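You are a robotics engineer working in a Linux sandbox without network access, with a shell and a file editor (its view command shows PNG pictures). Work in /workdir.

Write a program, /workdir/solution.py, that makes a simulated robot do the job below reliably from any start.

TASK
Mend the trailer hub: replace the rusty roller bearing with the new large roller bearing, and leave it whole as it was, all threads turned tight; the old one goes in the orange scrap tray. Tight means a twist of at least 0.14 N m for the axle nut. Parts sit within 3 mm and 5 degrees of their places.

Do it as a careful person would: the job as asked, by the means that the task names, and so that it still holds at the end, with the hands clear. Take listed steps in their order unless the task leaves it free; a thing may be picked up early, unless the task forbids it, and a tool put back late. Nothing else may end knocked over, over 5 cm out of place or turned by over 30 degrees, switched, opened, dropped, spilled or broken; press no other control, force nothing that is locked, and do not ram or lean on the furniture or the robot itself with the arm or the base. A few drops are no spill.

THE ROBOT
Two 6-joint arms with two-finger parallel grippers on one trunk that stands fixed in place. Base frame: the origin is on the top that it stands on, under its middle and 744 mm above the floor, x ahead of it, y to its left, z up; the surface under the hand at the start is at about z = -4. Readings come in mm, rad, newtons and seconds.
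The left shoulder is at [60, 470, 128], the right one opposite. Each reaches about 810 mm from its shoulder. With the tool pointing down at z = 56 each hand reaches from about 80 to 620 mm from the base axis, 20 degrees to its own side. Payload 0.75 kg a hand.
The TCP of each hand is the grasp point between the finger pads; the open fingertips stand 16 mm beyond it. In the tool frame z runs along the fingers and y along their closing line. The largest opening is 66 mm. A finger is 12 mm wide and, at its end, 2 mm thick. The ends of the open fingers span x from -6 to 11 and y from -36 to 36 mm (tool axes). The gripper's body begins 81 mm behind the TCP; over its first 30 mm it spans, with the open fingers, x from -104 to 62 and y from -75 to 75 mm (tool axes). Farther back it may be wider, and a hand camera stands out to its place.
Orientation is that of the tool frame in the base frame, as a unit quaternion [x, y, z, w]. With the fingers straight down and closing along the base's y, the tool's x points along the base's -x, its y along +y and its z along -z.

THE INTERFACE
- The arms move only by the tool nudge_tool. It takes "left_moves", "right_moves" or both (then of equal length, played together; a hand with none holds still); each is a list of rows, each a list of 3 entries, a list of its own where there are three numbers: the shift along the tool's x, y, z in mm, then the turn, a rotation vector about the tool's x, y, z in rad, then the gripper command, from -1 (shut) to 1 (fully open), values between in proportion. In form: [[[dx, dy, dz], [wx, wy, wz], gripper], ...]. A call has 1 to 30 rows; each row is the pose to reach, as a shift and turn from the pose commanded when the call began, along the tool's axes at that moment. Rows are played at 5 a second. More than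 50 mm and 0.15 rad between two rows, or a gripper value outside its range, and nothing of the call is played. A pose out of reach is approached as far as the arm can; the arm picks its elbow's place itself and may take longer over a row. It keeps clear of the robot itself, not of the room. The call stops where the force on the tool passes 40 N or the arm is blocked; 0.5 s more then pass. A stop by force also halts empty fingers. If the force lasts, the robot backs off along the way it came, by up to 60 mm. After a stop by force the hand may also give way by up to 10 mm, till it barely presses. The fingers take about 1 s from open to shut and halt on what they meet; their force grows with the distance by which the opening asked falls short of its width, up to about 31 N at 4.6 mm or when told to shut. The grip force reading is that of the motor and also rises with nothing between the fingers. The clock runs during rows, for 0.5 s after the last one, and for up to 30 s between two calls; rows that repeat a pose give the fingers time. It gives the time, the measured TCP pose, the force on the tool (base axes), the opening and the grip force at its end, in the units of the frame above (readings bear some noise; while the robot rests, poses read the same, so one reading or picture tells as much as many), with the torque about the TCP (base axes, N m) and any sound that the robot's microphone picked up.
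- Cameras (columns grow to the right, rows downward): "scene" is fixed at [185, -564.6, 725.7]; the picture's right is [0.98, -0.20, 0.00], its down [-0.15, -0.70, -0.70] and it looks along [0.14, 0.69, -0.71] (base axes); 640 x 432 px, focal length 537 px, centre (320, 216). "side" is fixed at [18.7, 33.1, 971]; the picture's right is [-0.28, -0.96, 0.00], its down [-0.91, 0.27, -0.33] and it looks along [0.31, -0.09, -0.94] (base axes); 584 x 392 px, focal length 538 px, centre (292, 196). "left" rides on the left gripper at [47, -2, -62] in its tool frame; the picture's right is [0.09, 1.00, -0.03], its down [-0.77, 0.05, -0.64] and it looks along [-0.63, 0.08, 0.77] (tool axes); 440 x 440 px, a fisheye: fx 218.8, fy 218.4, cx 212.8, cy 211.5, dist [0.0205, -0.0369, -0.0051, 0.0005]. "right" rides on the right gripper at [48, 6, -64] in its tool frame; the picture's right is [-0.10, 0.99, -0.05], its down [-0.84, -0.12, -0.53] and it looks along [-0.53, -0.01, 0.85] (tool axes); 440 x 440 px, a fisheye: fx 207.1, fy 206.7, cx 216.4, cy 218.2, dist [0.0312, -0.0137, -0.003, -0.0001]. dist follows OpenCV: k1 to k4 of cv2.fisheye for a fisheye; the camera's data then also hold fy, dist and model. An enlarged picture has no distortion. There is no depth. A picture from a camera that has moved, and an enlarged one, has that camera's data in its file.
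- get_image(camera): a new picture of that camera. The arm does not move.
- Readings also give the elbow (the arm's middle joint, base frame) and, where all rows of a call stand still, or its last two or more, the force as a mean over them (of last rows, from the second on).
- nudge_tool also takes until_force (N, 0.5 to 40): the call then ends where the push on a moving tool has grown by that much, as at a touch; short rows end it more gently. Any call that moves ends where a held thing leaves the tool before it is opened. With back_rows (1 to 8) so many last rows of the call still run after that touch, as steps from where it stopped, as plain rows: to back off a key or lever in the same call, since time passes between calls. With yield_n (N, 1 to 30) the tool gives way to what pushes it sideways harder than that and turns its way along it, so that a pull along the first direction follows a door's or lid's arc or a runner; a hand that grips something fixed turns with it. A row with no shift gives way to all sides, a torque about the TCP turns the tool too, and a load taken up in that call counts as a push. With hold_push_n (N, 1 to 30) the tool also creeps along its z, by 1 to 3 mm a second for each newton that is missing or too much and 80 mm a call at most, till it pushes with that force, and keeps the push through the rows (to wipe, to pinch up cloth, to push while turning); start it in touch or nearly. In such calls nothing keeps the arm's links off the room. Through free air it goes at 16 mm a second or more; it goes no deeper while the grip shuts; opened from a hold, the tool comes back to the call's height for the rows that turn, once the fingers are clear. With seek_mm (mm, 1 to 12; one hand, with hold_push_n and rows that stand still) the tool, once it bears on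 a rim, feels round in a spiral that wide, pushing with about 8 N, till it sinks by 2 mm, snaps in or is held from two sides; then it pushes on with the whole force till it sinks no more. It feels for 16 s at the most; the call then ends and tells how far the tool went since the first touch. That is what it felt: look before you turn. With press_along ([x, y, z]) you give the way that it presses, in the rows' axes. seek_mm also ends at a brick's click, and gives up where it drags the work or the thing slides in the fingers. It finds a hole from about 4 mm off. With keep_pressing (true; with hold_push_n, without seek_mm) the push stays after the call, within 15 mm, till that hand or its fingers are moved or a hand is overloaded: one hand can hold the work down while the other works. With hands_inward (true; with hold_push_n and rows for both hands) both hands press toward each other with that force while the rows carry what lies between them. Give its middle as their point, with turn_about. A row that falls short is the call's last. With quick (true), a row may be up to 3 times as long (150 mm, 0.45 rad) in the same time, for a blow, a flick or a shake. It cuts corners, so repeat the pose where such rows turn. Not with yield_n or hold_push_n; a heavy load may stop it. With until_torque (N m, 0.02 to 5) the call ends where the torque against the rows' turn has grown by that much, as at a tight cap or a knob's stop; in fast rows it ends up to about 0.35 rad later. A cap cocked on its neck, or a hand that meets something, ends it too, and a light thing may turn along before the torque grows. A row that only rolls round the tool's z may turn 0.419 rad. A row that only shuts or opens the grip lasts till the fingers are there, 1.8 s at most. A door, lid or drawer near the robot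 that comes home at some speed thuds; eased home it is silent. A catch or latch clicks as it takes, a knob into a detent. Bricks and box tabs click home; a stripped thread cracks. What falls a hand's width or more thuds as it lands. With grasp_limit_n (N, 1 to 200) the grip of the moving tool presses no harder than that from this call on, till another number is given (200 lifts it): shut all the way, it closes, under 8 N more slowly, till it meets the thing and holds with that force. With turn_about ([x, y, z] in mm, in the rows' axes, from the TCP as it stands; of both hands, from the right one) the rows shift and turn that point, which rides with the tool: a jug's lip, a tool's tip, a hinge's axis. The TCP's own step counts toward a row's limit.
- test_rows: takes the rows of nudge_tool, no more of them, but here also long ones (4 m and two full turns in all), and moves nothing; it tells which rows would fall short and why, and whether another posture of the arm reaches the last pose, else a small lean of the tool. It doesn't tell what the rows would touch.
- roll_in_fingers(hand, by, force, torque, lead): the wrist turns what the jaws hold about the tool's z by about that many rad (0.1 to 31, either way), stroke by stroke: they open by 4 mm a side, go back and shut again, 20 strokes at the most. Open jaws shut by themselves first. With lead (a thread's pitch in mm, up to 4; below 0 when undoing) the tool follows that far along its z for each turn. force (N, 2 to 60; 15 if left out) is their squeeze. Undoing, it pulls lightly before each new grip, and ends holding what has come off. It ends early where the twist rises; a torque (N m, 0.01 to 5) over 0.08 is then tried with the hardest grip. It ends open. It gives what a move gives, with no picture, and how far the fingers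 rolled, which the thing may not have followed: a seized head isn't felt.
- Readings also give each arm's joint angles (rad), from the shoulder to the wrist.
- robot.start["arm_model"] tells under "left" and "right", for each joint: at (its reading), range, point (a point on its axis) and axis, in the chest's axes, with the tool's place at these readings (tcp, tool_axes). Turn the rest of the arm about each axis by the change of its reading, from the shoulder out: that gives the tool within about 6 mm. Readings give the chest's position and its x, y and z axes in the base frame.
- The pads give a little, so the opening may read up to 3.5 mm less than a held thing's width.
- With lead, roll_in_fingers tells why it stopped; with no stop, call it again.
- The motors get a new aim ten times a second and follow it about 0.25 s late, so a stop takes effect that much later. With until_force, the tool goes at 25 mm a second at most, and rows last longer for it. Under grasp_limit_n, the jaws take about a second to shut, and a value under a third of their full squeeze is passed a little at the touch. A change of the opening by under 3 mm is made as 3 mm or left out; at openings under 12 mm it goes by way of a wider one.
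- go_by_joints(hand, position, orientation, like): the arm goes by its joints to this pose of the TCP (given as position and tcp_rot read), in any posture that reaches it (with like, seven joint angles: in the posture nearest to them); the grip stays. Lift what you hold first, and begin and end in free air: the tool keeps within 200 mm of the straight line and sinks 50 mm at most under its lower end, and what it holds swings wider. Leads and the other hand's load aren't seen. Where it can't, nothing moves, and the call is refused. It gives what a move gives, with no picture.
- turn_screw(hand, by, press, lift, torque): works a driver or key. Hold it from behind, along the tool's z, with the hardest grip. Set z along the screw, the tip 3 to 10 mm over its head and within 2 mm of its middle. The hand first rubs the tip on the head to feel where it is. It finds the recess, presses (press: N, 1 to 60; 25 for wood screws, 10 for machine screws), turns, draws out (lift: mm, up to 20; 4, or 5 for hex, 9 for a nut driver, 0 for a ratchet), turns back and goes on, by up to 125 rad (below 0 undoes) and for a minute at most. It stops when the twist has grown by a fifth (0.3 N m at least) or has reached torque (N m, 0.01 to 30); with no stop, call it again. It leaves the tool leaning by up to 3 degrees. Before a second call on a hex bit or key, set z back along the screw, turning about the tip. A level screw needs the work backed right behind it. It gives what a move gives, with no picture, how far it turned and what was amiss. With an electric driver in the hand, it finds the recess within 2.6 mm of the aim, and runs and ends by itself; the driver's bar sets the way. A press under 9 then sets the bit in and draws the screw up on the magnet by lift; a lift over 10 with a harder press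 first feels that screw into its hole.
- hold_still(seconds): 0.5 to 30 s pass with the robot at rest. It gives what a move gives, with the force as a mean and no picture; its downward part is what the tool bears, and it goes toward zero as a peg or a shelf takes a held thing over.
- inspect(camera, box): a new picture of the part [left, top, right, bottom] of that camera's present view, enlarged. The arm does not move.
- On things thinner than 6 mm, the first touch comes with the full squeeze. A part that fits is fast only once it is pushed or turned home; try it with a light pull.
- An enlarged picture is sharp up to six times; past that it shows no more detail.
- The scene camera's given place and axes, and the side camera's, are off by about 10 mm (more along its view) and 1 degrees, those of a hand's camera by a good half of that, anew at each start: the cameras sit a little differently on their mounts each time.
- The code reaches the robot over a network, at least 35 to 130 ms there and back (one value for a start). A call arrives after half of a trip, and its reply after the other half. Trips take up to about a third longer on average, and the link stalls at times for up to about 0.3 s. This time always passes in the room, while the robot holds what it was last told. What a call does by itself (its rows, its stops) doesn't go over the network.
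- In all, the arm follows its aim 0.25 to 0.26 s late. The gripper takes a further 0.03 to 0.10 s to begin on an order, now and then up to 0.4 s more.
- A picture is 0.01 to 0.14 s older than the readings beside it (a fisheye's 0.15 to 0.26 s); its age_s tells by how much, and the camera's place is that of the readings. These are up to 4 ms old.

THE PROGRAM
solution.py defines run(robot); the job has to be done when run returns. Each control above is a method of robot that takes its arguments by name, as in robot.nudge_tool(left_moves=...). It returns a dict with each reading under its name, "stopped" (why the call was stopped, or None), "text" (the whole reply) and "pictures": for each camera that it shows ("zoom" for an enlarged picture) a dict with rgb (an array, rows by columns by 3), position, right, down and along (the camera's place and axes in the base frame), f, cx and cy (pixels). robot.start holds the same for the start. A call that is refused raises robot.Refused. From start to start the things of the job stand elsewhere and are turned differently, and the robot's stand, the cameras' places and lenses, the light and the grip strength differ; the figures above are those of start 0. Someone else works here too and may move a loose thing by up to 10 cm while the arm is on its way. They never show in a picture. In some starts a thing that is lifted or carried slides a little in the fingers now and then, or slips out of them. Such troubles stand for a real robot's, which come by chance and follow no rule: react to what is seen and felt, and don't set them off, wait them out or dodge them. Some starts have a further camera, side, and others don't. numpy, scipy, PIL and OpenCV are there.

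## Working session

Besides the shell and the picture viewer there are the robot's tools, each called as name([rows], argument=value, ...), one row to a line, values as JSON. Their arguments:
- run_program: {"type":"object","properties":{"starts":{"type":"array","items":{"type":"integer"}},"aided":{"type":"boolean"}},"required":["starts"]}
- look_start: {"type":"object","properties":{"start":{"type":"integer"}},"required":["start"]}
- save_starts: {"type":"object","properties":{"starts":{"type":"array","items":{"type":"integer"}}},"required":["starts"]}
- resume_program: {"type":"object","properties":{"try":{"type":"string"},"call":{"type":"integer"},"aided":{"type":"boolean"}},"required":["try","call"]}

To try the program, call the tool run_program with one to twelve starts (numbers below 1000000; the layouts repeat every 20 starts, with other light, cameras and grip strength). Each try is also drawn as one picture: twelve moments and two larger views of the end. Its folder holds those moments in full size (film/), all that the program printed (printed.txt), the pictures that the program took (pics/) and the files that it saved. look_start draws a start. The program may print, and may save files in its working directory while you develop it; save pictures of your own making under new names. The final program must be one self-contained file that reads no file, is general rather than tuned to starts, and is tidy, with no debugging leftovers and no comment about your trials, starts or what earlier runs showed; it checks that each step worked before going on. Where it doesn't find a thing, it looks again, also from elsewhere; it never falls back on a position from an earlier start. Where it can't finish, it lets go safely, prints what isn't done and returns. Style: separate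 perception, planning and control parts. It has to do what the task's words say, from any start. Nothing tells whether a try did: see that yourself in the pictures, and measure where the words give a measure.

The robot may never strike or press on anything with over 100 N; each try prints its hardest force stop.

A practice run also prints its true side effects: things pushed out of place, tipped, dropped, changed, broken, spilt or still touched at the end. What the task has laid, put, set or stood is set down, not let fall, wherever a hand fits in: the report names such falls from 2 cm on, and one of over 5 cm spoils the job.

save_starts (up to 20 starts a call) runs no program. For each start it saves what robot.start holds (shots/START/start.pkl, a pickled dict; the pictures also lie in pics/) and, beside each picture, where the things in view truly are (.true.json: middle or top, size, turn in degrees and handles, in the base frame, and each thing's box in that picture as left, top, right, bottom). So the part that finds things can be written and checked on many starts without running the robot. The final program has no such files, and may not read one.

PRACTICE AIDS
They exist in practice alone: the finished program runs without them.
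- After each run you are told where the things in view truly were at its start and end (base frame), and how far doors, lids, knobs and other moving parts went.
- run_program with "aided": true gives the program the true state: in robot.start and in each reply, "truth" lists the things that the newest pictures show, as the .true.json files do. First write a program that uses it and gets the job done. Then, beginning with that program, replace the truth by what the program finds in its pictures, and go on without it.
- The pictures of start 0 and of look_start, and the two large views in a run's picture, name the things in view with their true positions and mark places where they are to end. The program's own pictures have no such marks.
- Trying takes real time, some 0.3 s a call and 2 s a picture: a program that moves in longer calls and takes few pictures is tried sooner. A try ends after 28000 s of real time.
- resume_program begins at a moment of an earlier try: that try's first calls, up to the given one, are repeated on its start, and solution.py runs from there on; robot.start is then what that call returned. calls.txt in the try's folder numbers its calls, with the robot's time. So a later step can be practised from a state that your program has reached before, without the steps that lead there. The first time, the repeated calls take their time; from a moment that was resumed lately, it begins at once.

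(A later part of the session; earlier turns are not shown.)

```bash
cd /workdir && ls -la . src tools && wc -l src/* && cat src/00* src/10_geometry.py src/20_views.py
```

```text
.:
total 112
drwxr-xr-x 10 agent agent  4096 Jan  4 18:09 .
drwxr-xr-x 22 root  root   4096 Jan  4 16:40 ..
drwx------  3 agent agent  4096 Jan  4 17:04 .config
-rw-r--r--  1 agent agent   104 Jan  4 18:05 brief.sh
-rw-r--r--  1 agent agent   618 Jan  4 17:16 build.py
-rw-r--r--  1 agent agent  3488 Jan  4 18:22 devhooks.py
-rw-r--r--  1 agent agent  3926 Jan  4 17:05 devlib.py
-rw-r--r--  1 agent agent  1874 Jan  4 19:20 exp.py
-rw-r--r--  1 agent agent  1201 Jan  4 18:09 exph.py
-rw-r--r--  1 agent agent   152 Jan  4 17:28 last.sh
drwxr-xr-x  2 agent agent  4096 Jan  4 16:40 pics
drwxr-xr-x 42 agent agent  4096 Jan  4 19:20 runs
drwxr-xr-x 12 agent agent  4096 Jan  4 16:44 shots
-rw-r--r--  1 agent agent 44401 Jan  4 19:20 solution.py
drwxr-xr-x  2 agent agent  4096 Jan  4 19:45 src
drwxr-xr-x  3 agent agent  4096 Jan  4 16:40 start0
drwxr-xr-x  2 agent agent  4096 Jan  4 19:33 tools
drwxr-xr-x  2 agent agent  4096 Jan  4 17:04 view

src:
total 72
drwxr-xr-x  2 agent agent  4096 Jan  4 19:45 .
drwxr-xr-x 10 agent agent  4096 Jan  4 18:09 ..
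-rw-r--r--  1 agent agent  6155 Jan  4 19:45 10_geometry.py
-rw-r--r--  1 agent agent 10762 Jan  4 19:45 20_views.py
-rw-r--r--  1 agent agent 13660 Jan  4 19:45 30_shapes.py
-rw-r--r--  1 agent agent 10207 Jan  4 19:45 35_parts.py
-rw-r--r--  1 agent agent 13901 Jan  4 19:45 50_control.py

tools:
total 96
drwxr-xr-x  2 agent agent 4096 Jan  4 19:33 .
drwxr-xr-x 10 agent agent 4096 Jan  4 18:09 ..
-rw-r--r--  1 agent agent  697 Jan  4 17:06 act.py
-rw-r--r--  1 agent agent 1425 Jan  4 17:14 cal0.py
-rw-r--r--  1 agent agent  928 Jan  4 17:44 capz.py
-rw-r--r--  1 agent agent 1332 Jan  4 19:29 col.py
-rw-r--r--  1 agent agent 3528 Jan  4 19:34 dims.py
-rw-r--r--  1 agent agent 1210 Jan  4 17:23 env.py
-rw-r--r--  1 agent agent  615 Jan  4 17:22 fing.py
-rw-r--r--  1 agent agent 1031 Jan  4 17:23 hub0.py
-rw-r--r--  1 agent agent  925 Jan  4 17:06 kin.py
-rw-r--r--  1 agent agent 2257 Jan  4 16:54 kin0.py
-rw-r--r--  1 agent agent  712 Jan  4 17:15 lead0.py
-rw-r--r--  1 agent agent  989 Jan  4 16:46 ls_truth.py
-rw-r--r--  1 agent agent  836 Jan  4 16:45 mont.py
-rw-r--r--  1 agent agent  797 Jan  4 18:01 plot.py
-rw-r--r--  1 agent agent  890 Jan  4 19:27 section.py
-rw-r--r--  1 agent agent 3864 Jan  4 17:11 sfm.py
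-rw-r--r--  1 agent agent 2879 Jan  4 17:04 sfm0.py
-rw-r--r--  1 agent agent 4409 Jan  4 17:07 sfm1.py
-rw-r--r--  1 agent agent 1374 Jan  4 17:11 sfm2.py
-rw-r--r--  1 agent agent  444 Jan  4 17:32 show.py
-rw-r--r--  1 agent agent 1881 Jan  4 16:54 vis.py
  181 src/10_geometry.py
  231 src/20_views.py
  294 src/30_shapes.py
  207 src/35_parts.py
  284 src/50_control.py
 1197 total
"""Replace the rusty bearing of a trailer hub with two arms and their hand cameras.

The arms first calibrate themselves on the room. Then the dust cap, the axle nut and the
hub (with the small bearing and the washer riding on it) come off and are set aside, the
rusty bearing goes to the scrap tray, and everything goes back on over the new bearing.
Lengths are in mm, angles in rad, forces in N and torques in N m.
"""

import functools
import itertools
from dataclasses import dataclass, field

import cv2
import numpy as np
from scipy.spatial import KDTree
from scipy.spatial.transform import Rotation

# =============================================================================
# Geometry and kinematics
# =============================================================================

UP = np.array([0.0, 0.0, 1.0])
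HANDS = ("left", "right")
SIDE = {"left": 1.0, "right": -1.0}
FULL_OPENING = 66.0
FINGERTIP = 16.4  # how far the fingertips stand beyond the TCP
PAD_MIDDLE = 3.4  # where the fingertips' middle lies along the tool's x
PAD = np.array([PAD_MIDDLE, 0.0, FINGERTIP])


class Failure(Exception):
    """Something did not go as it should."""


def unit(v):
    v = np.asarray(v, float)
    return v / (np.linalg.norm(v, axis=-1, keepdims=True) + 1e-12)


def turn(rotation_vector):
    return Rotation.from_rotvec(rotation_vector).as_matrix()


def turn_of(matrix):
    return Rotation.from_matrix(matrix).as_rotvec()


def turn_onto(a, b):
    """The shortest rotation that takes direction a to direction b."""
    normal = np.cross(a, b)
    return turn(unit(normal) * np.arctan2(np.linalg.norm(normal), np.dot(a, b)))


def angle_between(a, b):
    return float(np.arctan2(np.linalg.norm(np.cross(a, b)), np.dot(a, b)))


def wrapped(angle, period=2 * np.pi):
    return (angle + period / 2) % period - period / 2


@dataclass
class Pose:
    p: np.ndarray
    R: np.ndarray = field(default_factory=lambda: np.eye(3))

    def __post_init__(self):
        self.p = np.array(self.p, float)

    def __matmul__(self, other):
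        return Pose(self.p + self.R @ other.p, self.R @ other.R)

    def inverse(self):
        return Pose(-self.R.T @ self.p, self.R.T)

    def apply(self, points):
        return np.asarray(points, float) @ self.R.T + self.p

    def shifted(self, by):
        return Pose(self.p + by, self.R)

    def at_height(self, z):
        return Pose([self.p[0], self.p[1], z], self.R)

    def turned(self, rotation_vector, about):
        R = turn(rotation_vector)
        return Pose(about + R @ (self.p - about), R @ self.R)

    @property
    def axis(self):
        return self.R[:, 2]

    @property
    def heading(self):
        """Its turn about the vertical, taken from the y axis (a tool's closing line)."""
        return np.arctan2(-self.R[0, 1], self.R[1, 1])

    @property
    def tilt(self):
        return angle_between(self.axis, UP)


def tool_axes(heading, lean=0.0, sway=0.0):
    """Fingers down, the camera facing `heading`; `lean` swings the fingertips that way."""
    return turn(heading * UP) @ turn([sway, 0, 0]) @ turn([0, -lean, 0]) @ np.diag([-1.0, 1.0, -1.0])


def tool_at(point, heading, lean=0.0):
    """The tool's pose with the middle of its fingertips at the point."""
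    R = tool_axes(heading, lean)
    return Pose(point - R @ PAD, R)


def ring(radius, z, angles=np.linspace(0, 2 * np.pi, 24, endpoint=False)):
    angles = np.asarray(angles, float)
    return np.column_stack([radius * np.cos(angles), radius * np.sin(angles), np.full(len(angles), z)])


def lattice(reach, step):
    """Shifts that fill a box with these half sizes."""
    lines = [np.arange(-np.ceil(r / step), np.ceil(r / step) + 1) * step for r in reach]
    return np.stack(np.meshgrid(*lines), -1).reshape(-1, 3)


def level_distance(a, b):
    return np.linalg.norm(np.asarray(a)[..., :2] - np.asarray(b)[..., :2], axis=-1)


def nearest_rotation(matrix):
    u, _, vt = np.linalg.svd(matrix)
    return u @ vt


class Chain:
    """The six turning joints of one arm, as the robot's own model gives them."""

    def __init__(self, model, chest):
        self.joints = [j for j, (low, high) in enumerate(model["range"]) if high > low]
        self.reference = np.array(model["at"])[self.joints]
        self.limits = np.array(model["range"])[self.joints]
        self.points = np.array(model["point"])[self.joints] + chest
        self.axes = unit(np.array(model["axis"])[self.joints])
        self.tool = Pose(np.array(model["tcp"]) + chest,
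                         nearest_rotation(np.array(model["tool_axes"]).T))
        self.shoulder = self.points[1]

    def forward(self, q):
        """The tool's pose and the Jacobian at these joint angles."""
        link, points, axes = Pose(np.zeros(3)), [], []
        turns = turn(self.axes * (q - self.reference)[:, None])
        for point, axis, R in zip(self.points, self.axes, turns):
            points.append(link.apply(point))
            axes.append(link.R @ axis)
            link = link @ Pose(point - R @ point, R)
        tool = link @ self.tool
        return tool, np.vstack([np.cross(axes, tool.p - np.array(points)).T, np.array(axes).T])

    def solve(self, goal, q):
        """Joint angles near q that give the pose, or None if it is out of reach."""
        q = np.array(q, float)
        for _ in range(40):
            tool, jacobian = self.forward(q)
            miss = np.r_[goal.p - tool.p, turn_of(goal.R @ tool.R.T)]
            if np.abs(miss[:3]).max() < 1e-3 and np.abs(miss[3:]).max() < 1e-5:
                return q
            step = np.linalg.lstsq(jacobian, miss, rcond=None)[0]
            q += step * min(1.0, 0.4 / np.abs(step).max())
        return None


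def gauss_newton(residual, x, rounds, step=1e-3):
    """Minimise the squares of residual(x); gives x and its covariance."""
    x = np.array(x, float)
    for _ in range(rounds):
        r = residual(x)
        jacobian = np.array([(residual(x + step * e) - r) / step for e in np.eye(len(x))]).T
        covariance = np.linalg.inv(jacobian.T @ jacobian + 1e-9 * np.eye(len(x)))
        x -= covariance @ jacobian.T @ r
    return x, covariance


# =============================================================================
# Perception: cameras and self-calibration
# =============================================================================


class View:
    """One picture with its lens and its pose in the base frame."""

    def __init__(self, picture):
        self.rgb = np.ascontiguousarray(picture["rgb"], dtype=np.uint8)
        self.size = np.array(self.rgb.shape[1::-1])
        axes = np.column_stack([picture["right"], picture["down"], picture["along"]])
        self.pose = Pose(picture["position"], nearest_rotation(axes))
        self.focal = np.array([picture["f"], picture.get("fy", picture["f"])], float)
        self.centre = np.array([picture["cx"], picture["cy"]]) - 0.5
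        self.dist = picture.get("dist") if picture.get("model") == "fisheye" else None
        self.gains = np.ones(3)  # what makes grey things look grey
        self.tool = None         # for a hand's camera: the pose of that hand ...
        self.opening = None      # ... and the opening of its fingers

    def _bend(self, angle):
        return 1 + sum(k * angle ** (2 * i + 2) for i, k in enumerate(self.dist))

    def project(self, points):
        v = (np.asarray(points, float) - self.pose.p) @ self.pose.R
        if self.dist is None:
            return v[..., :2] / np.maximum(v[..., 2:], 1e-3) * self.focal + self.centre
        off = np.linalg.norm(v[..., :2], axis=-1, keepdims=True) + 1e-12
        angle = np.minimum(np.arctan2(off, v[..., 2:]), 1.35)
        return v[..., :2] / off * angle * self._bend(angle) * self.focal + self.centre

    def own_rays(self, pixels):
        """Directions of the pixels in the camera's own axes."""
        m = (np.asarray(pixels, float) - self.centre) / self.focal
        if self.dist is None:
            return unit(np.concatenate([m, np.ones_like(m[..., :1])], -1))
        bent = angle = np.linalg.norm(m, axis=-1, keepdims=True) + 1e-12
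        for _ in range(8):
            angle = np.minimum(bent / self._bend(angle), 1.35)
        return np.concatenate([m / bent * np.sin(angle), np.cos(angle)], -1)

    def rays(self, pixels):
        return self.own_rays(pixels) @ self.pose.R.T

    def on_level(self, pixels, z):
        """Where the pixels' rays meet the level plane at height z."""
        rays = self.rays(pixels)
        return self.pose.p + rays * (z - self.pose.p[2]) / np.minimum(rays[..., 2:], -1e-3)

    def pixels_per_mm(self, point):
        return self.focal[0] / np.linalg.norm(point - self.pose.p)

    def shows(self, points, margin=3):
        """Which points lie in the picture."""
        pixels = self.project(points)
        inside = np.all((pixels >= margin) & (pixels < self.size - margin), axis=-1)
        ahead = unit(np.asarray(points, float) - self.pose.p) @ self.pose.axis > 0.3
        if self.dist is not None:
            inside &= np.linalg.norm(pixels - self.centre, axis=-1) < 0.96 * self.focal[0] - margin
        return inside & ahead


def sample(image, pixels):
    """Bilinear samples of an image at pixels of any shape (..., 2)."""
    flat = np.asarray(pixels, np.float32).reshape(-1, 2)
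    rows = len(flat) // 1024 + 1
    grid = np.zeros((rows * 1024, 2), np.float32)
    grid[:len(flat)] = np.clip(flat, -1, 4000)
    values = cv2.remap(image, grid.reshape(rows, 1024, 2), None, cv2.INTER_LINEAR,
                       borderMode=cv2.BORDER_REPLICATE)
    return values.reshape((-1,) + image.shape[2:])[:len(flat)].reshape(
        np.shape(pixels)[:-1] + image.shape[2:])


def white_balance(views):
    """The colour gains under which the nearly grey pixels of these pictures are grey."""
    pixels = np.vstack([view.rgb[::4, ::4].reshape(-1, 3) for view in views]).astype(float)
    tints = np.log(pixels[(pixels.min(1) > 70) & (pixels.max(1) < 245)])
    tints -= tints.mean(1, keepdims=True)
    cast = np.zeros(3)
    for _ in range(4):
        cast = np.vstack([cast, tints[np.linalg.norm(tints - cast, axis=1) < 0.1]]).mean(0)
    return np.exp(-cast)


# Hue and its tolerance in degrees, and the saturation from which on the hue counts.
PAINTS = {"red": (-4, 16, 0.25), "orange": (25, 12, 0.35), "brass": (54, 18, 0.18),
          "rust": (20, 16, 0.2), "mat": (162, 45, 0.1)}


@functools.lru_cache(maxsize=8)
def paint_map(view, paint):
    """For each pixel, how well it has the paint (0 to 1)."""
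    colours = cv2.GaussianBlur((view.rgb * view.gains / 255).astype(np.float32), (0, 0), 1.0)
    hue, saturation, value = cv2.split(cv2.cvtColor(colours, cv2.COLOR_RGB2HSV))
    wanted, tolerance, least = PAINTS[paint]
    return (np.exp(-(wrapped(hue - wanted, 360) / tolerance) ** 4)
            * np.clip((saturation - least) / 0.08, 0, 1) * np.clip(value / 0.06 - 1, 0, 1))


def find_features(view):
    """SIFT features of a fisheye picture, found in an angle-true projection of it."""
    size, focal = 760, 330.0

    def directions(pixels):
        m = (pixels - size / 2) / focal
        off = np.linalg.norm(m, axis=-1, keepdims=True) + 1e-9
        angle = 2 * np.arctan(off / 2)
        return np.concatenate([m / off * np.sin(angle), np.cos(angle)], -1)

    far = view.pose.apply(1000 * directions(np.dstack(np.meshgrid(*[np.arange(size)] * 2))))
    grey = cv2.remap(cv2.cvtColor(view.rgb, cv2.COLOR_RGB2GRAY),
                     view.project(far).astype(np.float32), None, cv2.INTER_CUBIC)
    usable = view.shows(far, 6) & ~behind_fingers(view, far, 8.0)
    sift = cv2.SIFT_create(nfeatures=1200, contrastThreshold=0.012)
    points, descriptors = sift.detectAndCompute(grey, usable.astype(np.uint8))
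    if descriptors is None:
        return np.zeros((0, 3)), np.zeros((0, 128), np.float32)
    descriptors = np.sqrt(descriptors / descriptors.sum(1, keepdims=True))
    return directions(np.array([p.pt for p in points]) - 0.25), descriptors


def match_features(a, b):
    """Index pairs of descriptors that are each other's clear best match."""
    if min(len(a), len(b)) < 3:
        return np.zeros(0, int), np.zeros(0, int)
    distance = np.maximum(2 - 2 * a @ b.T, 0)
    best, rows = distance.argmin(1), np.arange(len(a))
    clear = distance[rows, best] < 0.55 * np.partition(distance, 1, axis=1)[:, 1]
    clear &= distance.argmin(0)[best] == rows
    return rows[clear], best[clear]


def behind_fingers(view, points, margin):
    """Which points a hand camera's own fingers may hide. A finger is taken as a wedge."""
    hidden = np.zeros(np.shape(points)[:-1], bool)
    if view.tool is None:
        return hidden
    to_tool = view.tool.inverse()
    eye = to_tool.apply(view.pose.p)
    ray = to_tool.apply(points) - eye
    for side in (-1, 1):
        tip = np.array([PAD_MIDDLE, side * view.opening / 2, FINGERTIP])
        faces = [([0, -side, 0], 0), ([0, 0, 1], 0), ([0, side, 0.36], 2),
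                 ([1, 0, 0.28], 5.2), ([-1, 0, 0.22], 5.2)]
        enter, leave = np.zeros(hidden.shape), np.ones(hidden.shape)
        for normal, reach in faces:
            room = reach + margin - np.dot(eye - tip, normal)
            rate = ray @ np.array(normal, float) + 1e-9
            enter = np.where(rate < 0, np.maximum(enter, room / rate), enter)
            leave = np.where(rate > 0, np.minimum(leave, room / rate), leave)
        hidden |= enter < leave
    return hidden


@dataclass
class Shot:
    """A hand camera's picture with the arm's readings, for the calibration."""
    hand: str
    view: View
    chain: Chain
    q: np.ndarray


class Calibration:
    """Finds the joints' zero errors and the cameras' true mounts from features of the room.

    Per hand the unknowns are six joint offsets, the camera's shift and turn on the
    tool, and a shift of the whole arm, each in units of its likely size.
    """

    SIZES = np.r_[0.006, 0.01, 0.01, 0.06, 0.06, 0.06, [5.0] * 3, [0.006] * 3, [8.0] * 3]

    def __init__(self, mounts):
        self.given_mounts = mounts
        self.x = np.zeros(2 * len(self.SIZES))
        self.shots, self.features = [], []
        self.pairs, self.rays = np.zeros((0, 2), int), np.zeros((0, 2, 3))
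        self.covariance = np.eye(len(self.x))

    def add(self, shot):
        rays, descriptors = find_features(shot.view)
        for k, (other_rays, other_descriptors) in enumerate(self.features):
            if np.linalg.norm(shot.view.pose.p - self.shots[k].view.pose.p) < 25:
                continue
            mine, theirs = match_features(descriptors, other_descriptors)
            if len(mine) >= 12:
                self.pairs = np.vstack([self.pairs, np.tile([len(self.shots), k], (len(mine), 1))])
                self.rays = np.vstack([self.rays, np.stack([rays[mine], other_rays[theirs]], 1)])
        self.shots.append(shot)
        self.features.append((rays, descriptors))

    def result(self, hand, x=None):
        """Joint offsets, camera mount and shift of one arm."""
        own = (self.x if x is None else x).reshape(2, -1)[HANDS.index(hand)] * self.SIZES
        given = self.given_mounts[hand]
        return own[:6], Pose(given.p + own[6:9], turn(own[9:12]) @ given.R), own[12:]

    def _sight_lines(self, x):
        results = {hand: self.result(hand, x) for hand in HANDS}
        cameras = []
        for shot in self.shots:
            offsets, mount, shift = results[shot.hand]
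            cameras.append(shot.chain.forward(shot.q + offsets)[0].shifted(shift) @ mount)
        places = np.array([c.p for c in cameras])[self.pairs]
        axes = np.array([c.R for c in cameras])[self.pairs]
        return places, np.einsum("nkij,nkj->nki", axes, self.rays)

    def _misses(self, x):
        """By what angle each pair of matched sight lines misses meeting."""
        places, rays = self._sight_lines(x)
        base = unit(places[:, 1] - places[:, 0])
        a, b = np.cross(base, rays[:, 0]), np.cross(base, rays[:, 1])
        return np.sum(a * rays[:, 1], 1) / np.sqrt(np.sum(a * a + b * b, 1) + 1e-3)

    def solve(self):
        for spread in (0.05, 0.03, 0.02, 0.01, 0.006, 0.003, 0.002, 0.0015, 0.0015, 0.0015):
            weight = 1 / (1 + (self._misses(self.x) / spread) ** 2) / spread
            self.x, self.covariance = gauss_newton(
                lambda x: np.r_[weight * self._misses(x), x], self.x, 1)

    def room_points(self):
        """The matched features' places, where the two sight lines cross well."""
        places, rays = self._sight_lines(self.x)
        normal = np.cross(rays[:, 0], rays[:, 1])
        sine = np.linalg.norm(normal, axis=1)
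        depth = np.sum(np.cross(places[:, 1] - places[:, 0], rays[:, 1]) * normal, 1) / (sine ** 2 + 1e-9)
        good = (np.abs(self._misses(self.x)) < 0.002) & (sine > 0.15) & (depth > 80)
        return (places[:, 0] + rays[:, 0] * depth[:, None])[good]

cat: 'src/00*': No such file or directory
```

```bash
cd /workdir && cat src/30_shapes.py src/35_parts.py
```

```text
# =============================================================================
# Perception: fitting the outlines of turned parts to pictures
# =============================================================================


class Shape:
    """A turned part. Its outline lists (radius, height, marks) once round the section.

    The mark "o" tells that this corner shows as a circle. Of the face from it to the next
    corner, "|" tells that it shows against the background, "*" that it has the part's paint.
    """

    GRID = 8      # cells per mm of the section's raster
    PERIOD = 0.0  # the turn after which it looks the same again; zero if it is round

    def __init__(self, paint, outline):
        self.paint, self.outline = paint, outline
        self.corners = np.array([corner[:2] for corner in outline], float)
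        self.radius, self.height = self.corners.max(0)
        section = np.zeros((int(self.height * self.GRID) + 8, int(self.radius * self.GRID) + 4), np.uint8)
        cv2.fillPoly(section, [np.round(self.corners * self.GRID + [0, 4]).astype(np.int32)], 1)
        self.section = cv2.erode(section, np.ones((5, 5), np.uint8)) > 0
        rings, painted = [], []
        for a, b, (_, _, marks) in zip(self.corners, np.roll(self.corners, -1, 0), outline):
            count = int(np.linalg.norm(b - a) / 5) + 1
            for r, z in a + (np.arange(count)[:, None] + 0.5) / count * (b - a):
                rings.append(ring(r, z))
                painted.append("*" in marks)
        self.skin, self.painted = np.vstack(rings), np.repeat(painted, len(rings[0]))

    def contains(self, points):
        rows, columns = self.section.shape
        row = np.clip(np.round(points[..., 2] * self.GRID) + 4, 0, rows - 1)
        column = np.minimum(np.round(np.hypot(points[..., 0], points[..., 1]) * self.GRID), columns - 1)
        return self.section[row.astype(int), column.astype(int)]

    def edges(self, eye):
        """Points on the edges that may show from the eye, and the edges' directions."""
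        points, directions = [np.zeros((0, 3))], [np.zeros((0, 3))]
        for k, (r, z, marks) in enumerate(self.outline):
            if "o" in marks:
                angles = np.linspace(0, 2 * np.pi, 60, endpoint=False)
                points.append(ring(r, z, angles))
                directions.append(ring(1, 0, angles + np.pi / 2))
            if "|" in marks:
                r2, z2 = self.corners[(k + 1) % len(self.corners)]
                grazing = (r + (r2 - r) * (eye[2] - z) / (z2 - z)) / max(np.hypot(*eye[:2]), 1e-6)
                for side in (-1, 1) if abs(grazing) < 0.95 else ():
                    angle = np.arctan2(eye[1], eye[0]) + side * np.arccos(grazing)
                    a, b = ring(r, z, [angle]), ring(r2, z2, [angle])
                    points.append(a + np.linspace(0.15, 0.85, 6)[:, None] * (b - a))
                    directions.append(np.repeat(unit(b - a), 6, axis=0))
        return np.vstack(points), np.vstack(directions)


class NutShape(Shape):
    """A turned part with six flats; a corner lies on its x axis."""

    PERIOD = np.pi / 3

    def __init__(self, paint, outline):
        super().__init__(paint, outline)
        self.skin[:, :2] /= np.maximum(self._beyond_flats(self.skin), 1)[:, None]

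    def _beyond_flats(self, points):
        normals = ring(1, 0, np.radians([30, 90, 150]))
        return np.abs(points @ normals.T).max(-1) / (self.radius * np.cos(np.pi / 6))

    def contains(self, points):
        return super().contains(points) & (self._beyond_flats(points) < 0.97)

    def edges(self, eye):
        low, high = (ring(self.radius, z, np.arange(6) * self.PERIOD) for z in (0.5, self.height - 0.5))
        a, b = np.vstack([low, high, low]), np.vstack([np.roll(low, 1, 0), np.roll(high, 1, 0), high])
        points, directions = super().edges(eye)
        return (np.vstack([points] + [a + part * (b - a) for part in np.linspace(0.15, 0.85, 7)]),
                np.vstack([directions] + [unit(b - a)] * 7))


class HubShape(Shape):
    """A turned part with four wheel studs, one of them on its x axis."""

    PERIOD = np.pi / 2
    STUD_CIRCLE, STUD_RADIUS, STUD_TOP = 40.9, 3.6, 35.0

    def __init__(self, paint, outline):
        super().__init__(paint, outline)
        middles = ring(self.STUD_CIRCLE, 0, np.arange(4) * self.PERIOD)
        self.stud_tops = np.vstack([ring(self.STUD_RADIUS, self.STUD_TOP) + middle for middle in middles])
        self.skin = np.vstack([self.skin, self.stud_tops])
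        self.painted = np.zeros(len(self.skin), bool)

    def edges(self, eye):
        points, directions = super().edges(eye)
        return np.vstack([points, self.stud_tops]), np.vstack([directions] + [np.cross(UP, ring(1, 0))] * 4)


@dataclass
class Body:
    """A shape at a pose (that of the middle of its foot) and at the size of this start."""
    shape: Shape
    pose: Pose
    scale: float

    def place(self, points):
        return self.pose.apply(np.asarray(points, float) * self.scale)

    def own(self, points):
        return self.pose.inverse().apply(points) / self.scale

    def at(self, pose):
        return Body(self.shape, pose, self.scale)

    def shifted(self, by):
        return self.at(self.pose.shifted(by))

    def turned(self, rotation_vector, about=None):
        return self.at(self.pose.turned(rotation_vector, self.middle if about is None else about))

    @property
    def middle(self):
        return self.place(UP * self.shape.height / 2)

    @property
    def radius(self):
        return self.shape.radius * self.scale

    @property
    def skin(self):
        return self.place(self.shape.skin)

    def hull(self, margin=0.0):
        radius, height = self.shape.radius + margin, self.shape.height
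        return self.place(np.vstack([ring(radius, -margin / 2), ring(radius, height + margin / 2)]))

    def heights(self):
        """The z of its lowest and of its highest point."""
        r, z = self.shape.corners.T * self.scale
        along, across = self.pose.p[2] + z * self.pose.axis[2], r * np.sin(self.pose.tilt)
        return (along - across).min(), (along + across).max()


def in_sight(view, points, bodies):
    """Which points are in the picture and hidden by none of the bodies or fingers."""
    seen = view.shows(points) & ~behind_fingers(view, points, 1.5)
    steps = np.r_[np.arange(0.5, 8, 0.5), np.arange(8, 150, 2.0)]
    to_eye = view.pose.p - points
    distance = np.linalg.norm(to_eye, axis=1)
    way = points[:, None] + unit(to_eye)[:, None] * np.minimum(steps, distance[:, None])[..., None]
    for body in bodies:
        seen &= ~body.shape.contains(body.own(way)).any(1)
    return seen


def visible_edges(view, body, others):
    """The body's edge points that the view shows (own axes), and their normals in the picture."""
    points, directions = body.shape.edges(body.own(view.pose.p))
    seen = in_sight(view, body.place(points), [body, *others])
    points, directions = points[seen], directions[seen]
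    along = unit(view.project(body.place(points + 0.1 * directions)) - view.project(body.place(points)))
    return points, along[:, ::-1] * [1, -1]


def slopes(view, blur):
    """The picture's colour gradients: three channels across, then three down."""
    image = cv2.GaussianBlur(16 * np.sqrt(view.rgb.astype(np.float32) + 8), (0, 0), blur)
    gain = blur / 3.2
    return [cv2.Sobel(image, cv2.CV_32F, *order, scale=gain) for order in ((1, 0), (0, 1))]


def edge_strength(gradients, pixels, normals):
    """How strongly the picture changes across the edges, less what it does along them."""
    gx, gy = (sample(g, pixels) for g in gradients)
    nx, ny = normals[..., :1].astype(np.float32), normals[..., 1:].astype(np.float32)
    across = np.linalg.norm(gx * nx + gy * ny, axis=-1)
    along = np.linalg.norm(gx * ny - gy * nx, axis=-1)
    return across, np.maximum(across - 2 * along, 0)


def nearest_edges(gradients, pixels, normals, span):
    """The offset along each normal to the likeliest edge, and how sure that edge is (0 to 1)."""
    offsets = np.arange(-np.ceil(span) - 1, np.ceil(span) + 2)
    across, clean = edge_strength(gradients, pixels[:, None] + offsets[:, None] * normals[:, None],
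                                  normals[:, None])
    before, here, after = across[:, :-2], across[:, 1:-1], across[:, 2:]
    sureness = ((here >= before) & (here > after)) * clean[:, 1:-1] ** 2 / (clean[:, 1:-1] ** 2 + 50)
    fine = offsets[1:-1] + np.clip(0.5 * (before - after) / np.minimum(before - 2 * here + after, -1e-6), -1, 1)
    pick = np.arange(len(pixels)), (sureness * np.exp(-(fine / span) ** 2)).argmax(1)
    return fine[pick], sureness[pick]


def fit_bodies(views, build, doubt, others=()):
    """Find the x for which the edges of the bodies build(x) lie on those of the pictures.

    `doubt` tells how far each entry of x may lie from zero. Gives the bodies, and the
    share of their edge points that the pictures bear out.
    """
    x, doubt = np.zeros(len(doubt)), np.array(doubt, float)
    for reach in (2.5, 1.8, 1.2, 0.8, 0.5, 0.5):
        bodies, found, support = build(x), [], []
        for view, (k, body) in itertools.product(views, enumerate(bodies)):
            points, normals = visible_edges(view, body, [*bodies[:k], *bodies[k + 1:], *others])
            if len(points):
                pixels = view.project(body.place(points))
                span = max(2.0, reach * view.pixels_per_mm(body.middle))
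                offsets, sureness = nearest_edges(slopes(view, 1.2), pixels, normals, span)
                weights = np.sqrt(sureness / (1 + (2 * offsets / span) ** 2)) / (1.5 * span)
                found.append((view, k, points, normals, pixels + offsets[:, None] * normals, weights))
                support += list(sureness)

        def residual(y):
            moved = build(y)
            return np.concatenate([y / doubt] + [
                weights * np.sum((view.project(moved[k].place(points)) - goal) * normals, 1)
                for view, k, points, normals, goal, weights in found])

        x = gauss_newton(residual, x, 2)[0]
    return build(x), sum(support) / max(len(support), 40)


def fit_pose(views, body, doubt, others=(), axes=np.eye(3)):
    """Fit a body's pose. `doubt` gives mm along and degrees about the axes."""
    bodies, support = fit_bodies(
        views, lambda x: [body.turned(axes @ np.radians(x[3:])).shifted(axes @ x[:3])], doubt, others)
    return bodies[0], support


def edge_scores(view, body, shifts, blur, others):
    """For trial shifts of the body: how well its edges show (0 to 1)."""
    points, normals = visible_edges(view, body, others)
    gradients = slopes(view, max(1, round(blur * view.pixels_per_mm(body.middle))))
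    scores = []
    for some in np.array_split(shifts, len(shifts) // 1500 + 1):
        clean = edge_strength(gradients, view.project(body.place(points) + some[:, None]), normals)[1]
        scores.append((clean / (clean + 15)).sum(1) / max(len(points), 40))
    return np.concatenate(scores)


def paint_scores(view, body, shifts, others):
    """For trial shifts of the body: how much of its paint shows on it, and how much around it."""
    if body.shape.paint is None:
        return np.ones(len(shifts)), np.ones(len(shifts))
    painted = body.skin[body.shape.painted]
    painted = painted[in_sight(view, painted, [body, *others])]
    outward = ring(1, 0) @ turn_onto(UP, unit(view.pose.p - body.middle)).T
    around = body.middle + outward * (((body.skin - body.middle) @ outward.T).max(0) + 4)[:, None]
    paint = paint_map(view, body.shape.paint)
    return [sample(paint, view.project(points + shifts[:, None])).sum(1) / max(len(points), 8)
            for points in (painted, around)]


def best_trials(views, bodies, shifts, blur, others, count=1):
    """Try each of the bodies at each of the shifts; gives the best ones that lie apart."""
    scores = np.zeros((len(bodies), len(shifts)))
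    for view, (k, body) in itertools.product(views, enumerate(bodies)):
        on, around = paint_scores(view, body, shifts, others)
        scores[k] += edge_scores(view, body, shifts, blur, others) + 0.4 * (on - around)
    best = []
    while len(best) < count and np.isfinite(scores.max()):
        k, j = np.unravel_index(scores.argmax(), scores.shape)
        best.append(bodies[k].shifted(shifts[j]))
        scores[:, np.linalg.norm(shifts - shifts[j], axis=1) < 6 * blur] = -np.inf
    return best


@dataclass
class Sighting:
    body: Body
    support: float  # the share of its edges that show
    paint: float    # the share of its painted faces that have the paint

    @property
    def sure(self):
        return self.support > 0.42 and self.paint > 0.25

    @property
    def worth(self):
        return self.support + min(self.paint, 0.4)


def locate(views, bodies, shifts, step, doubt, others=(), axes=np.eye(3)):
    """Search for a part among trial poses and shifts that lie `step` apart, then fit it."""
    sightings = []
    for body in best_trials(views, bodies, shifts, step / 2, others, 3):
        period = body.shape.PERIOD
        spins = [body.turned(body.pose.axis * angle) for angle in np.arange(-period / 2, period / 2 + 0.01, 0.08)]
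        body = best_trials(views, spins, lattice([1, 1, 0], 1) * step / 3, 0.7, others)[0]
        body, support = fit_pose(views, body, doubt, others, axes)
        paint = np.mean([paint_scores(view, body, np.zeros((1, 3)), others)[0] for view in views])
        sightings.append(Sighting(body, support, paint))
    return max(sightings, key=lambda sighting: sighting.worth)


# =============================================================================
# Perception: the parts of the hub, and what lies where on the bench
# =============================================================================


@dataclass(eq=False)
class Part:
    """A part at its usual size; the size of this start is measured."""
    name: str
    shape: Shape
    seat: float    # the height of its foot over the table when it is in its place
    grip: float    # the height over its foot to which the fingertips go down
    width: float   # what the fingers read when they hold it
    weight: float


def large_bearing_shape(paint):
    return Shape(paint, [(9.8, 0, "o"), (16.5, 0, "*"), (21.7, 0, "o*"), (21.7, 1.7, "o"), (19.8, 14.3, "*"),
                         (19.8, 16, "o*"), (15.4, 16, "o"), (9.8, 16, "o")])


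CAP = Part("dust cap", Shape("red", [(0, 0, ""), (22.5, 0, "o*"), (24.6, 0, "o|*"), (24.6, 28.5, "o*"),
                                     (21.3, 33, "o*"), (0, 33, "")]), 98.5, 11.0, 47.3, 0.3)
NUT = Part("axle nut", NutShape("brass", [(8, 0, "o*"), (12.95, 0, "*"), (12.95, 11.4, "*"), (8, 11.4, "o")]),
           112.0, 2.5, 22.0, 0.2)
WASHER = Part("washer", Shape(None, [(8.4, 0, "o"), (19.3, 0.3, "o"), (19.3, 4.5, "o"), (8.4, 4.8, "o")]),
              107.2, 1.2, 37.5, 0.3)
SMALL = Part("small bearing", Shape("brass", [(9.8, 0, "o"), (12.5, 0, "*"), (16, 0, "o"), (17.8, 15.5, "*"),
                                              (17.8, 17.3, "o*"), (14, 17.3, "o"), (9.8, 17.3, "o")]),
             89.9, 9.5, 34.5, 0.5)
HUB = Part("hub", HubShape(None, [(21, 0, "o"), (25.5, 0, "o"), (25.5, 7.5, ""), (52.4, 7.5, "o"),
                                  (52.4, 15.5, "o"), (25.5, 15.5, ""), (25.5, 53.8, "o"), (19.5, 53.8, "")]),
           42.5, 28.0, 50.5, 5.0)
RUSTY = Part("rusty bearing", large_bearing_shape("rust"), 38.6, 7.0, 41.7, 0.8)
NEW = Part("new bearing", large_bearing_shape("brass"), 38.6, 7.0, 41.7, 0.8)

SPINDLE = Shape(None, [(0, 0, ""), (75, 0, ""), (75, 10, ""), (26, 12, ""), (26, 20, ""), (15, 25, ""),
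                       (15, 38.6, ""), (9.3, 38.6, ""), (9.3, 102.7, ""), (7.4, 106, ""), (7.4, 120.8, ""),
                       (4.8, 122.7, ""), (4.8, 128.3, ""), (0, 128.3, "")])
PITCH = 1.93         # of the axle's thread
THREAD_LENGTH = 11.0  # how far the nut runs on it
TRAY_FLOOR, TRAY_RIM = 4.0, 28.0

CELL = 2.5
CELLS = np.stack(np.meshgrid(np.arange(60, 560, CELL), np.arange(-480, 480, CELL), [0.0], indexing="ij"), -1)[:, :, 0]


def seen_cells(view, z):
    """Which cells of the level at height z the view shows well, and their pixels."""
    points = CELLS + z * UP
    steep = unit(points - view.pose.p)[..., 2] < -0.35
    return view.shows(points, 6) & steep & ~behind_fingers(view, points, 6.0), view.project(points)


def paint_on_level(views, paint, z, size):
    """For each cell of a level: the share of the views that show the paint around it."""
    votes, count = np.zeros((2,) + CELLS.shape[:2])
    for view in views:
        seen, pixels = seen_cells(view, z)
        votes += seen * sample(paint_map(view, paint), pixels)
        count += seen
    return cv2.blur(votes / (count + 2), (int(size / CELL) | 1,) * 2)


def peaks(values, z, count):
    """The places of the highest values that lie apart."""
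    values = values.copy()
    for _ in range(count):
        place = CELLS.reshape(-1, 3)[values.argmax()] + z * UP
        values[level_distance(CELLS, place) < 60] = -np.inf
        yield place


def busy_cells(view, table):
    """Which cells of the table the view shows, and which of them have edges in them."""
    seen, pixels = seen_cells(view, table)
    contrast = np.linalg.norm(np.dstack(slopes(view, 1.2)), axis=-1)
    return seen, seen & (sample(contrast, pixels) > 22)


def assembled_hub(foot, scale, heading, cap_rise=0.0, hub_shift=(0.0, 0.0)):
    return [Body(SPINDLE, Pose(foot), scale),
            Body(CAP.shape, Pose(foot + UP * (CAP.seat * scale + cap_rise)), scale),
            Body(HUB.shape, Pose(foot + np.r_[hub_shift, HUB.seat * scale], turn(heading * UP)), scale)]


def measure_hub(views, spindle, reach):
    """Fit the assembled hub near an estimate. Gives the spindle, the cap and the hub, or None."""
    _, cap, _ = assembled_hub(spindle.pose.p, spindle.scale, 0.0)
    found = locate(views, [cap], lattice([reach] * 3, 2.5), 2.5, [3, 3, 3, 0.01, 0.01, 0.01])
    if found.paint < 0.5:
        return None
    top = found.body.place(UP * CAP.shape.height)
    trials = [assembled_hub(top - UP * (CAP.seat + CAP.shape.height) * scale, scale, heading)[2]
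              for scale in np.arange(0.92, 1.09, 0.02) for heading in np.arange(0, HUB.shape.PERIOD, 0.1)]
    hub = best_trials(views, trials, np.zeros((1, 3)), 1.2, [found.body])[0]
    foot, heading = hub.pose.p - UP * HUB.seat * hub.scale, hub.pose.heading
    bodies, support = fit_bodies(
        views, lambda x: assembled_hub(foot + x[:3], hub.scale + x[3] / 100, heading + x[4] / 50, x[5], x[6:]),
        [3, 3, 5, 3, 5, 0.4, 0.7, 0.7])
    DEV['fits'].append((views, bodies, support)); print('hub', bodies[0].pose.p, round(bodies[0].scale, 3), round(support, 2))  #DBG
    return bodies if support > 0.35 else None


@dataclass
class Tray:
    pose: Pose  # the middle of its floor; y runs along its longer side
    size: np.ndarray

    @property
    def skin(self):
        round_about = ring(1, 0, np.linspace(0, 2 * np.pi, 96))
        wall = round_about / np.abs(round_about).max(1, keepdims=True) * np.r_[self.size / 2 - 1.5, 0]
        return self.pose.apply(np.vstack([wall + UP * z for z in (5, 15, TRAY_RIM - TRAY_FLOOR)]))


def find_tray(view, table):
    """The orange tray, if the view shows the whole of it."""
    seen, pixels = seen_cells(view, table + TRAY_RIM)
    orange = (seen & (sample(paint_map(view, "orange"), pixels) > 0.4)).astype(np.uint8)
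    orange = cv2.morphologyEx(orange, cv2.MORPH_CLOSE, np.ones((5, 5), np.uint8))
    for outline in cv2.findContours(orange, cv2.RETR_EXTERNAL, cv2.CHAIN_APPROX_NONE)[0]:
        points = CELLS[outline[:, 0, 1], outline[:, 0, 0], :2].astype(np.float32)
        middle, size, degrees = cv2.minAreaRect(points)
        heading = np.radians(degrees + 90 * (size[0] > size[1]))
        size = np.sort(size)
        if 80 < size[0] < 120 and 100 < size[1] < 145 and cv2.contourArea(points) > 0.7 * size.prod():
            return Tray(Pose([*middle, table + TRAY_FLOOR], turn(heading * UP)), size)
    return None


class Bench:
    """What is known of the things on the bench."""

    def __init__(self, spindle, cap, hub, survey, room_points):
        self.spindle, self.scale, self.table = spindle, spindle.scale, spindle.pose.p[2]
        self.hub_heading = hub.pose.heading
        self.bodies = {part: self.seated(part) for part in (RUSTY, NUT)}
        self.riders = [SMALL, WASHER]  # what lies in and on the hub
        self.lost = set()              # parts that are not known to be where they were last seen
        self.put(CAP, cap)
        self.put(HUB, hub)
        self.busy = self._busy_in_most(survey)
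        self.clutter = self._other_things(room_points)
        place = next(peaks(paint_on_level(survey, "orange", self.table + 15, 80), self.table + TRAY_FLOOR, 1))
        self.tray = Tray(Pose(place), np.array([140.0, 140.0]))
        brass = paint_on_level(survey, "brass", self.table + 14, 40) * paint_on_level(survey, "mat", self.table, 90)
        self.put(NEW, self.seated(NEW).at(Pose(next(peaks(brass, self.table, 1)))))
        self.lost.add(NEW)
        for place, radius in ((spindle.pose.p, 85), (self.tray.pose.p, 85), (self.bodies[NEW].pose.p, 35)):
            self.clutter = self.clutter[level_distance(self.clutter, place) > radius]

    def _busy_in_most(self, views):
        seen, busy = np.sum([busy_cells(view, self.table) for view in views], axis=0)
        return (busy > 0.4 * seen) | (seen < 2)

    def _other_things(self, points):
        points = points[(points[:, 2] > self.table + 10) & (points[:, 2] < 280)
                        & (level_distance(points, self.spindle.pose.p) < 550)]
        points = np.unique(np.round(points / 4), axis=0) * 4
        return points[KDTree(points).query_ball_point(points, 25, return_length=True) > 4]

    @property
    def spindle_top(self):
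        return self.spindle.heights()[1]

    def seated(self, part, rise=0.0):
        """The part in its place on the spindle, or so far above it."""
        foot = self.spindle.place(UP * part.seat) + rise * UP
        return Body(part.shape, Pose(foot, turn(self.hub_heading * UP)), self.scale)

    def rise(self, part):
        return self.bodies[part].middle[2] - self.seated(part).middle[2]

    def on_spindle(self, part):
        return level_distance(self.bodies[part].middle, self.spindle.pose.p) < 15

    def in_tray(self, part):
        place = self.tray.pose.inverse().apply(self.bodies[part].middle)
        return bool(np.all(np.abs(place) < np.r_[self.tray.size / 2 - 10, TRAY_RIM]))

    def put(self, part, body):
        self.bodies[part] = body
        self.lost.discard(part)
        for rider in self.load(part)[1:]:
            self.bodies[rider] = Body(rider.shape, Pose(body.place(UP * (rider.seat - HUB.seat)), body.pose.R), self.scale)

    def load(self, part):
        """The part and what rides on it."""
        return [part, *self.riders] if part is HUB else [part]

    def others(self, part):
        """The bodies that may hide some of the part."""
        near = [body for other, body in self.bodies.items() if other is not part and other not in self.lost]
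        return [body for body in [self.spindle, *near] if level_distance(body.middle, self.bodies[part].middle) < 120]

    def obstacles(self, part):
        """Points on everything but the part and what rides on it."""
        skins = [body.skin for other, body in self.bodies.items() if other not in self.load(part)]
        return np.vstack([self.spindle.skin, self.tray.skin, self.clutter, *skins])

    def note_free_room(self, view, place, radius):
        seen, busy = busy_cells(view, self.table)
        seen &= level_distance(CELLS, place) < radius
        self.busy[seen] = busy[seen]
```

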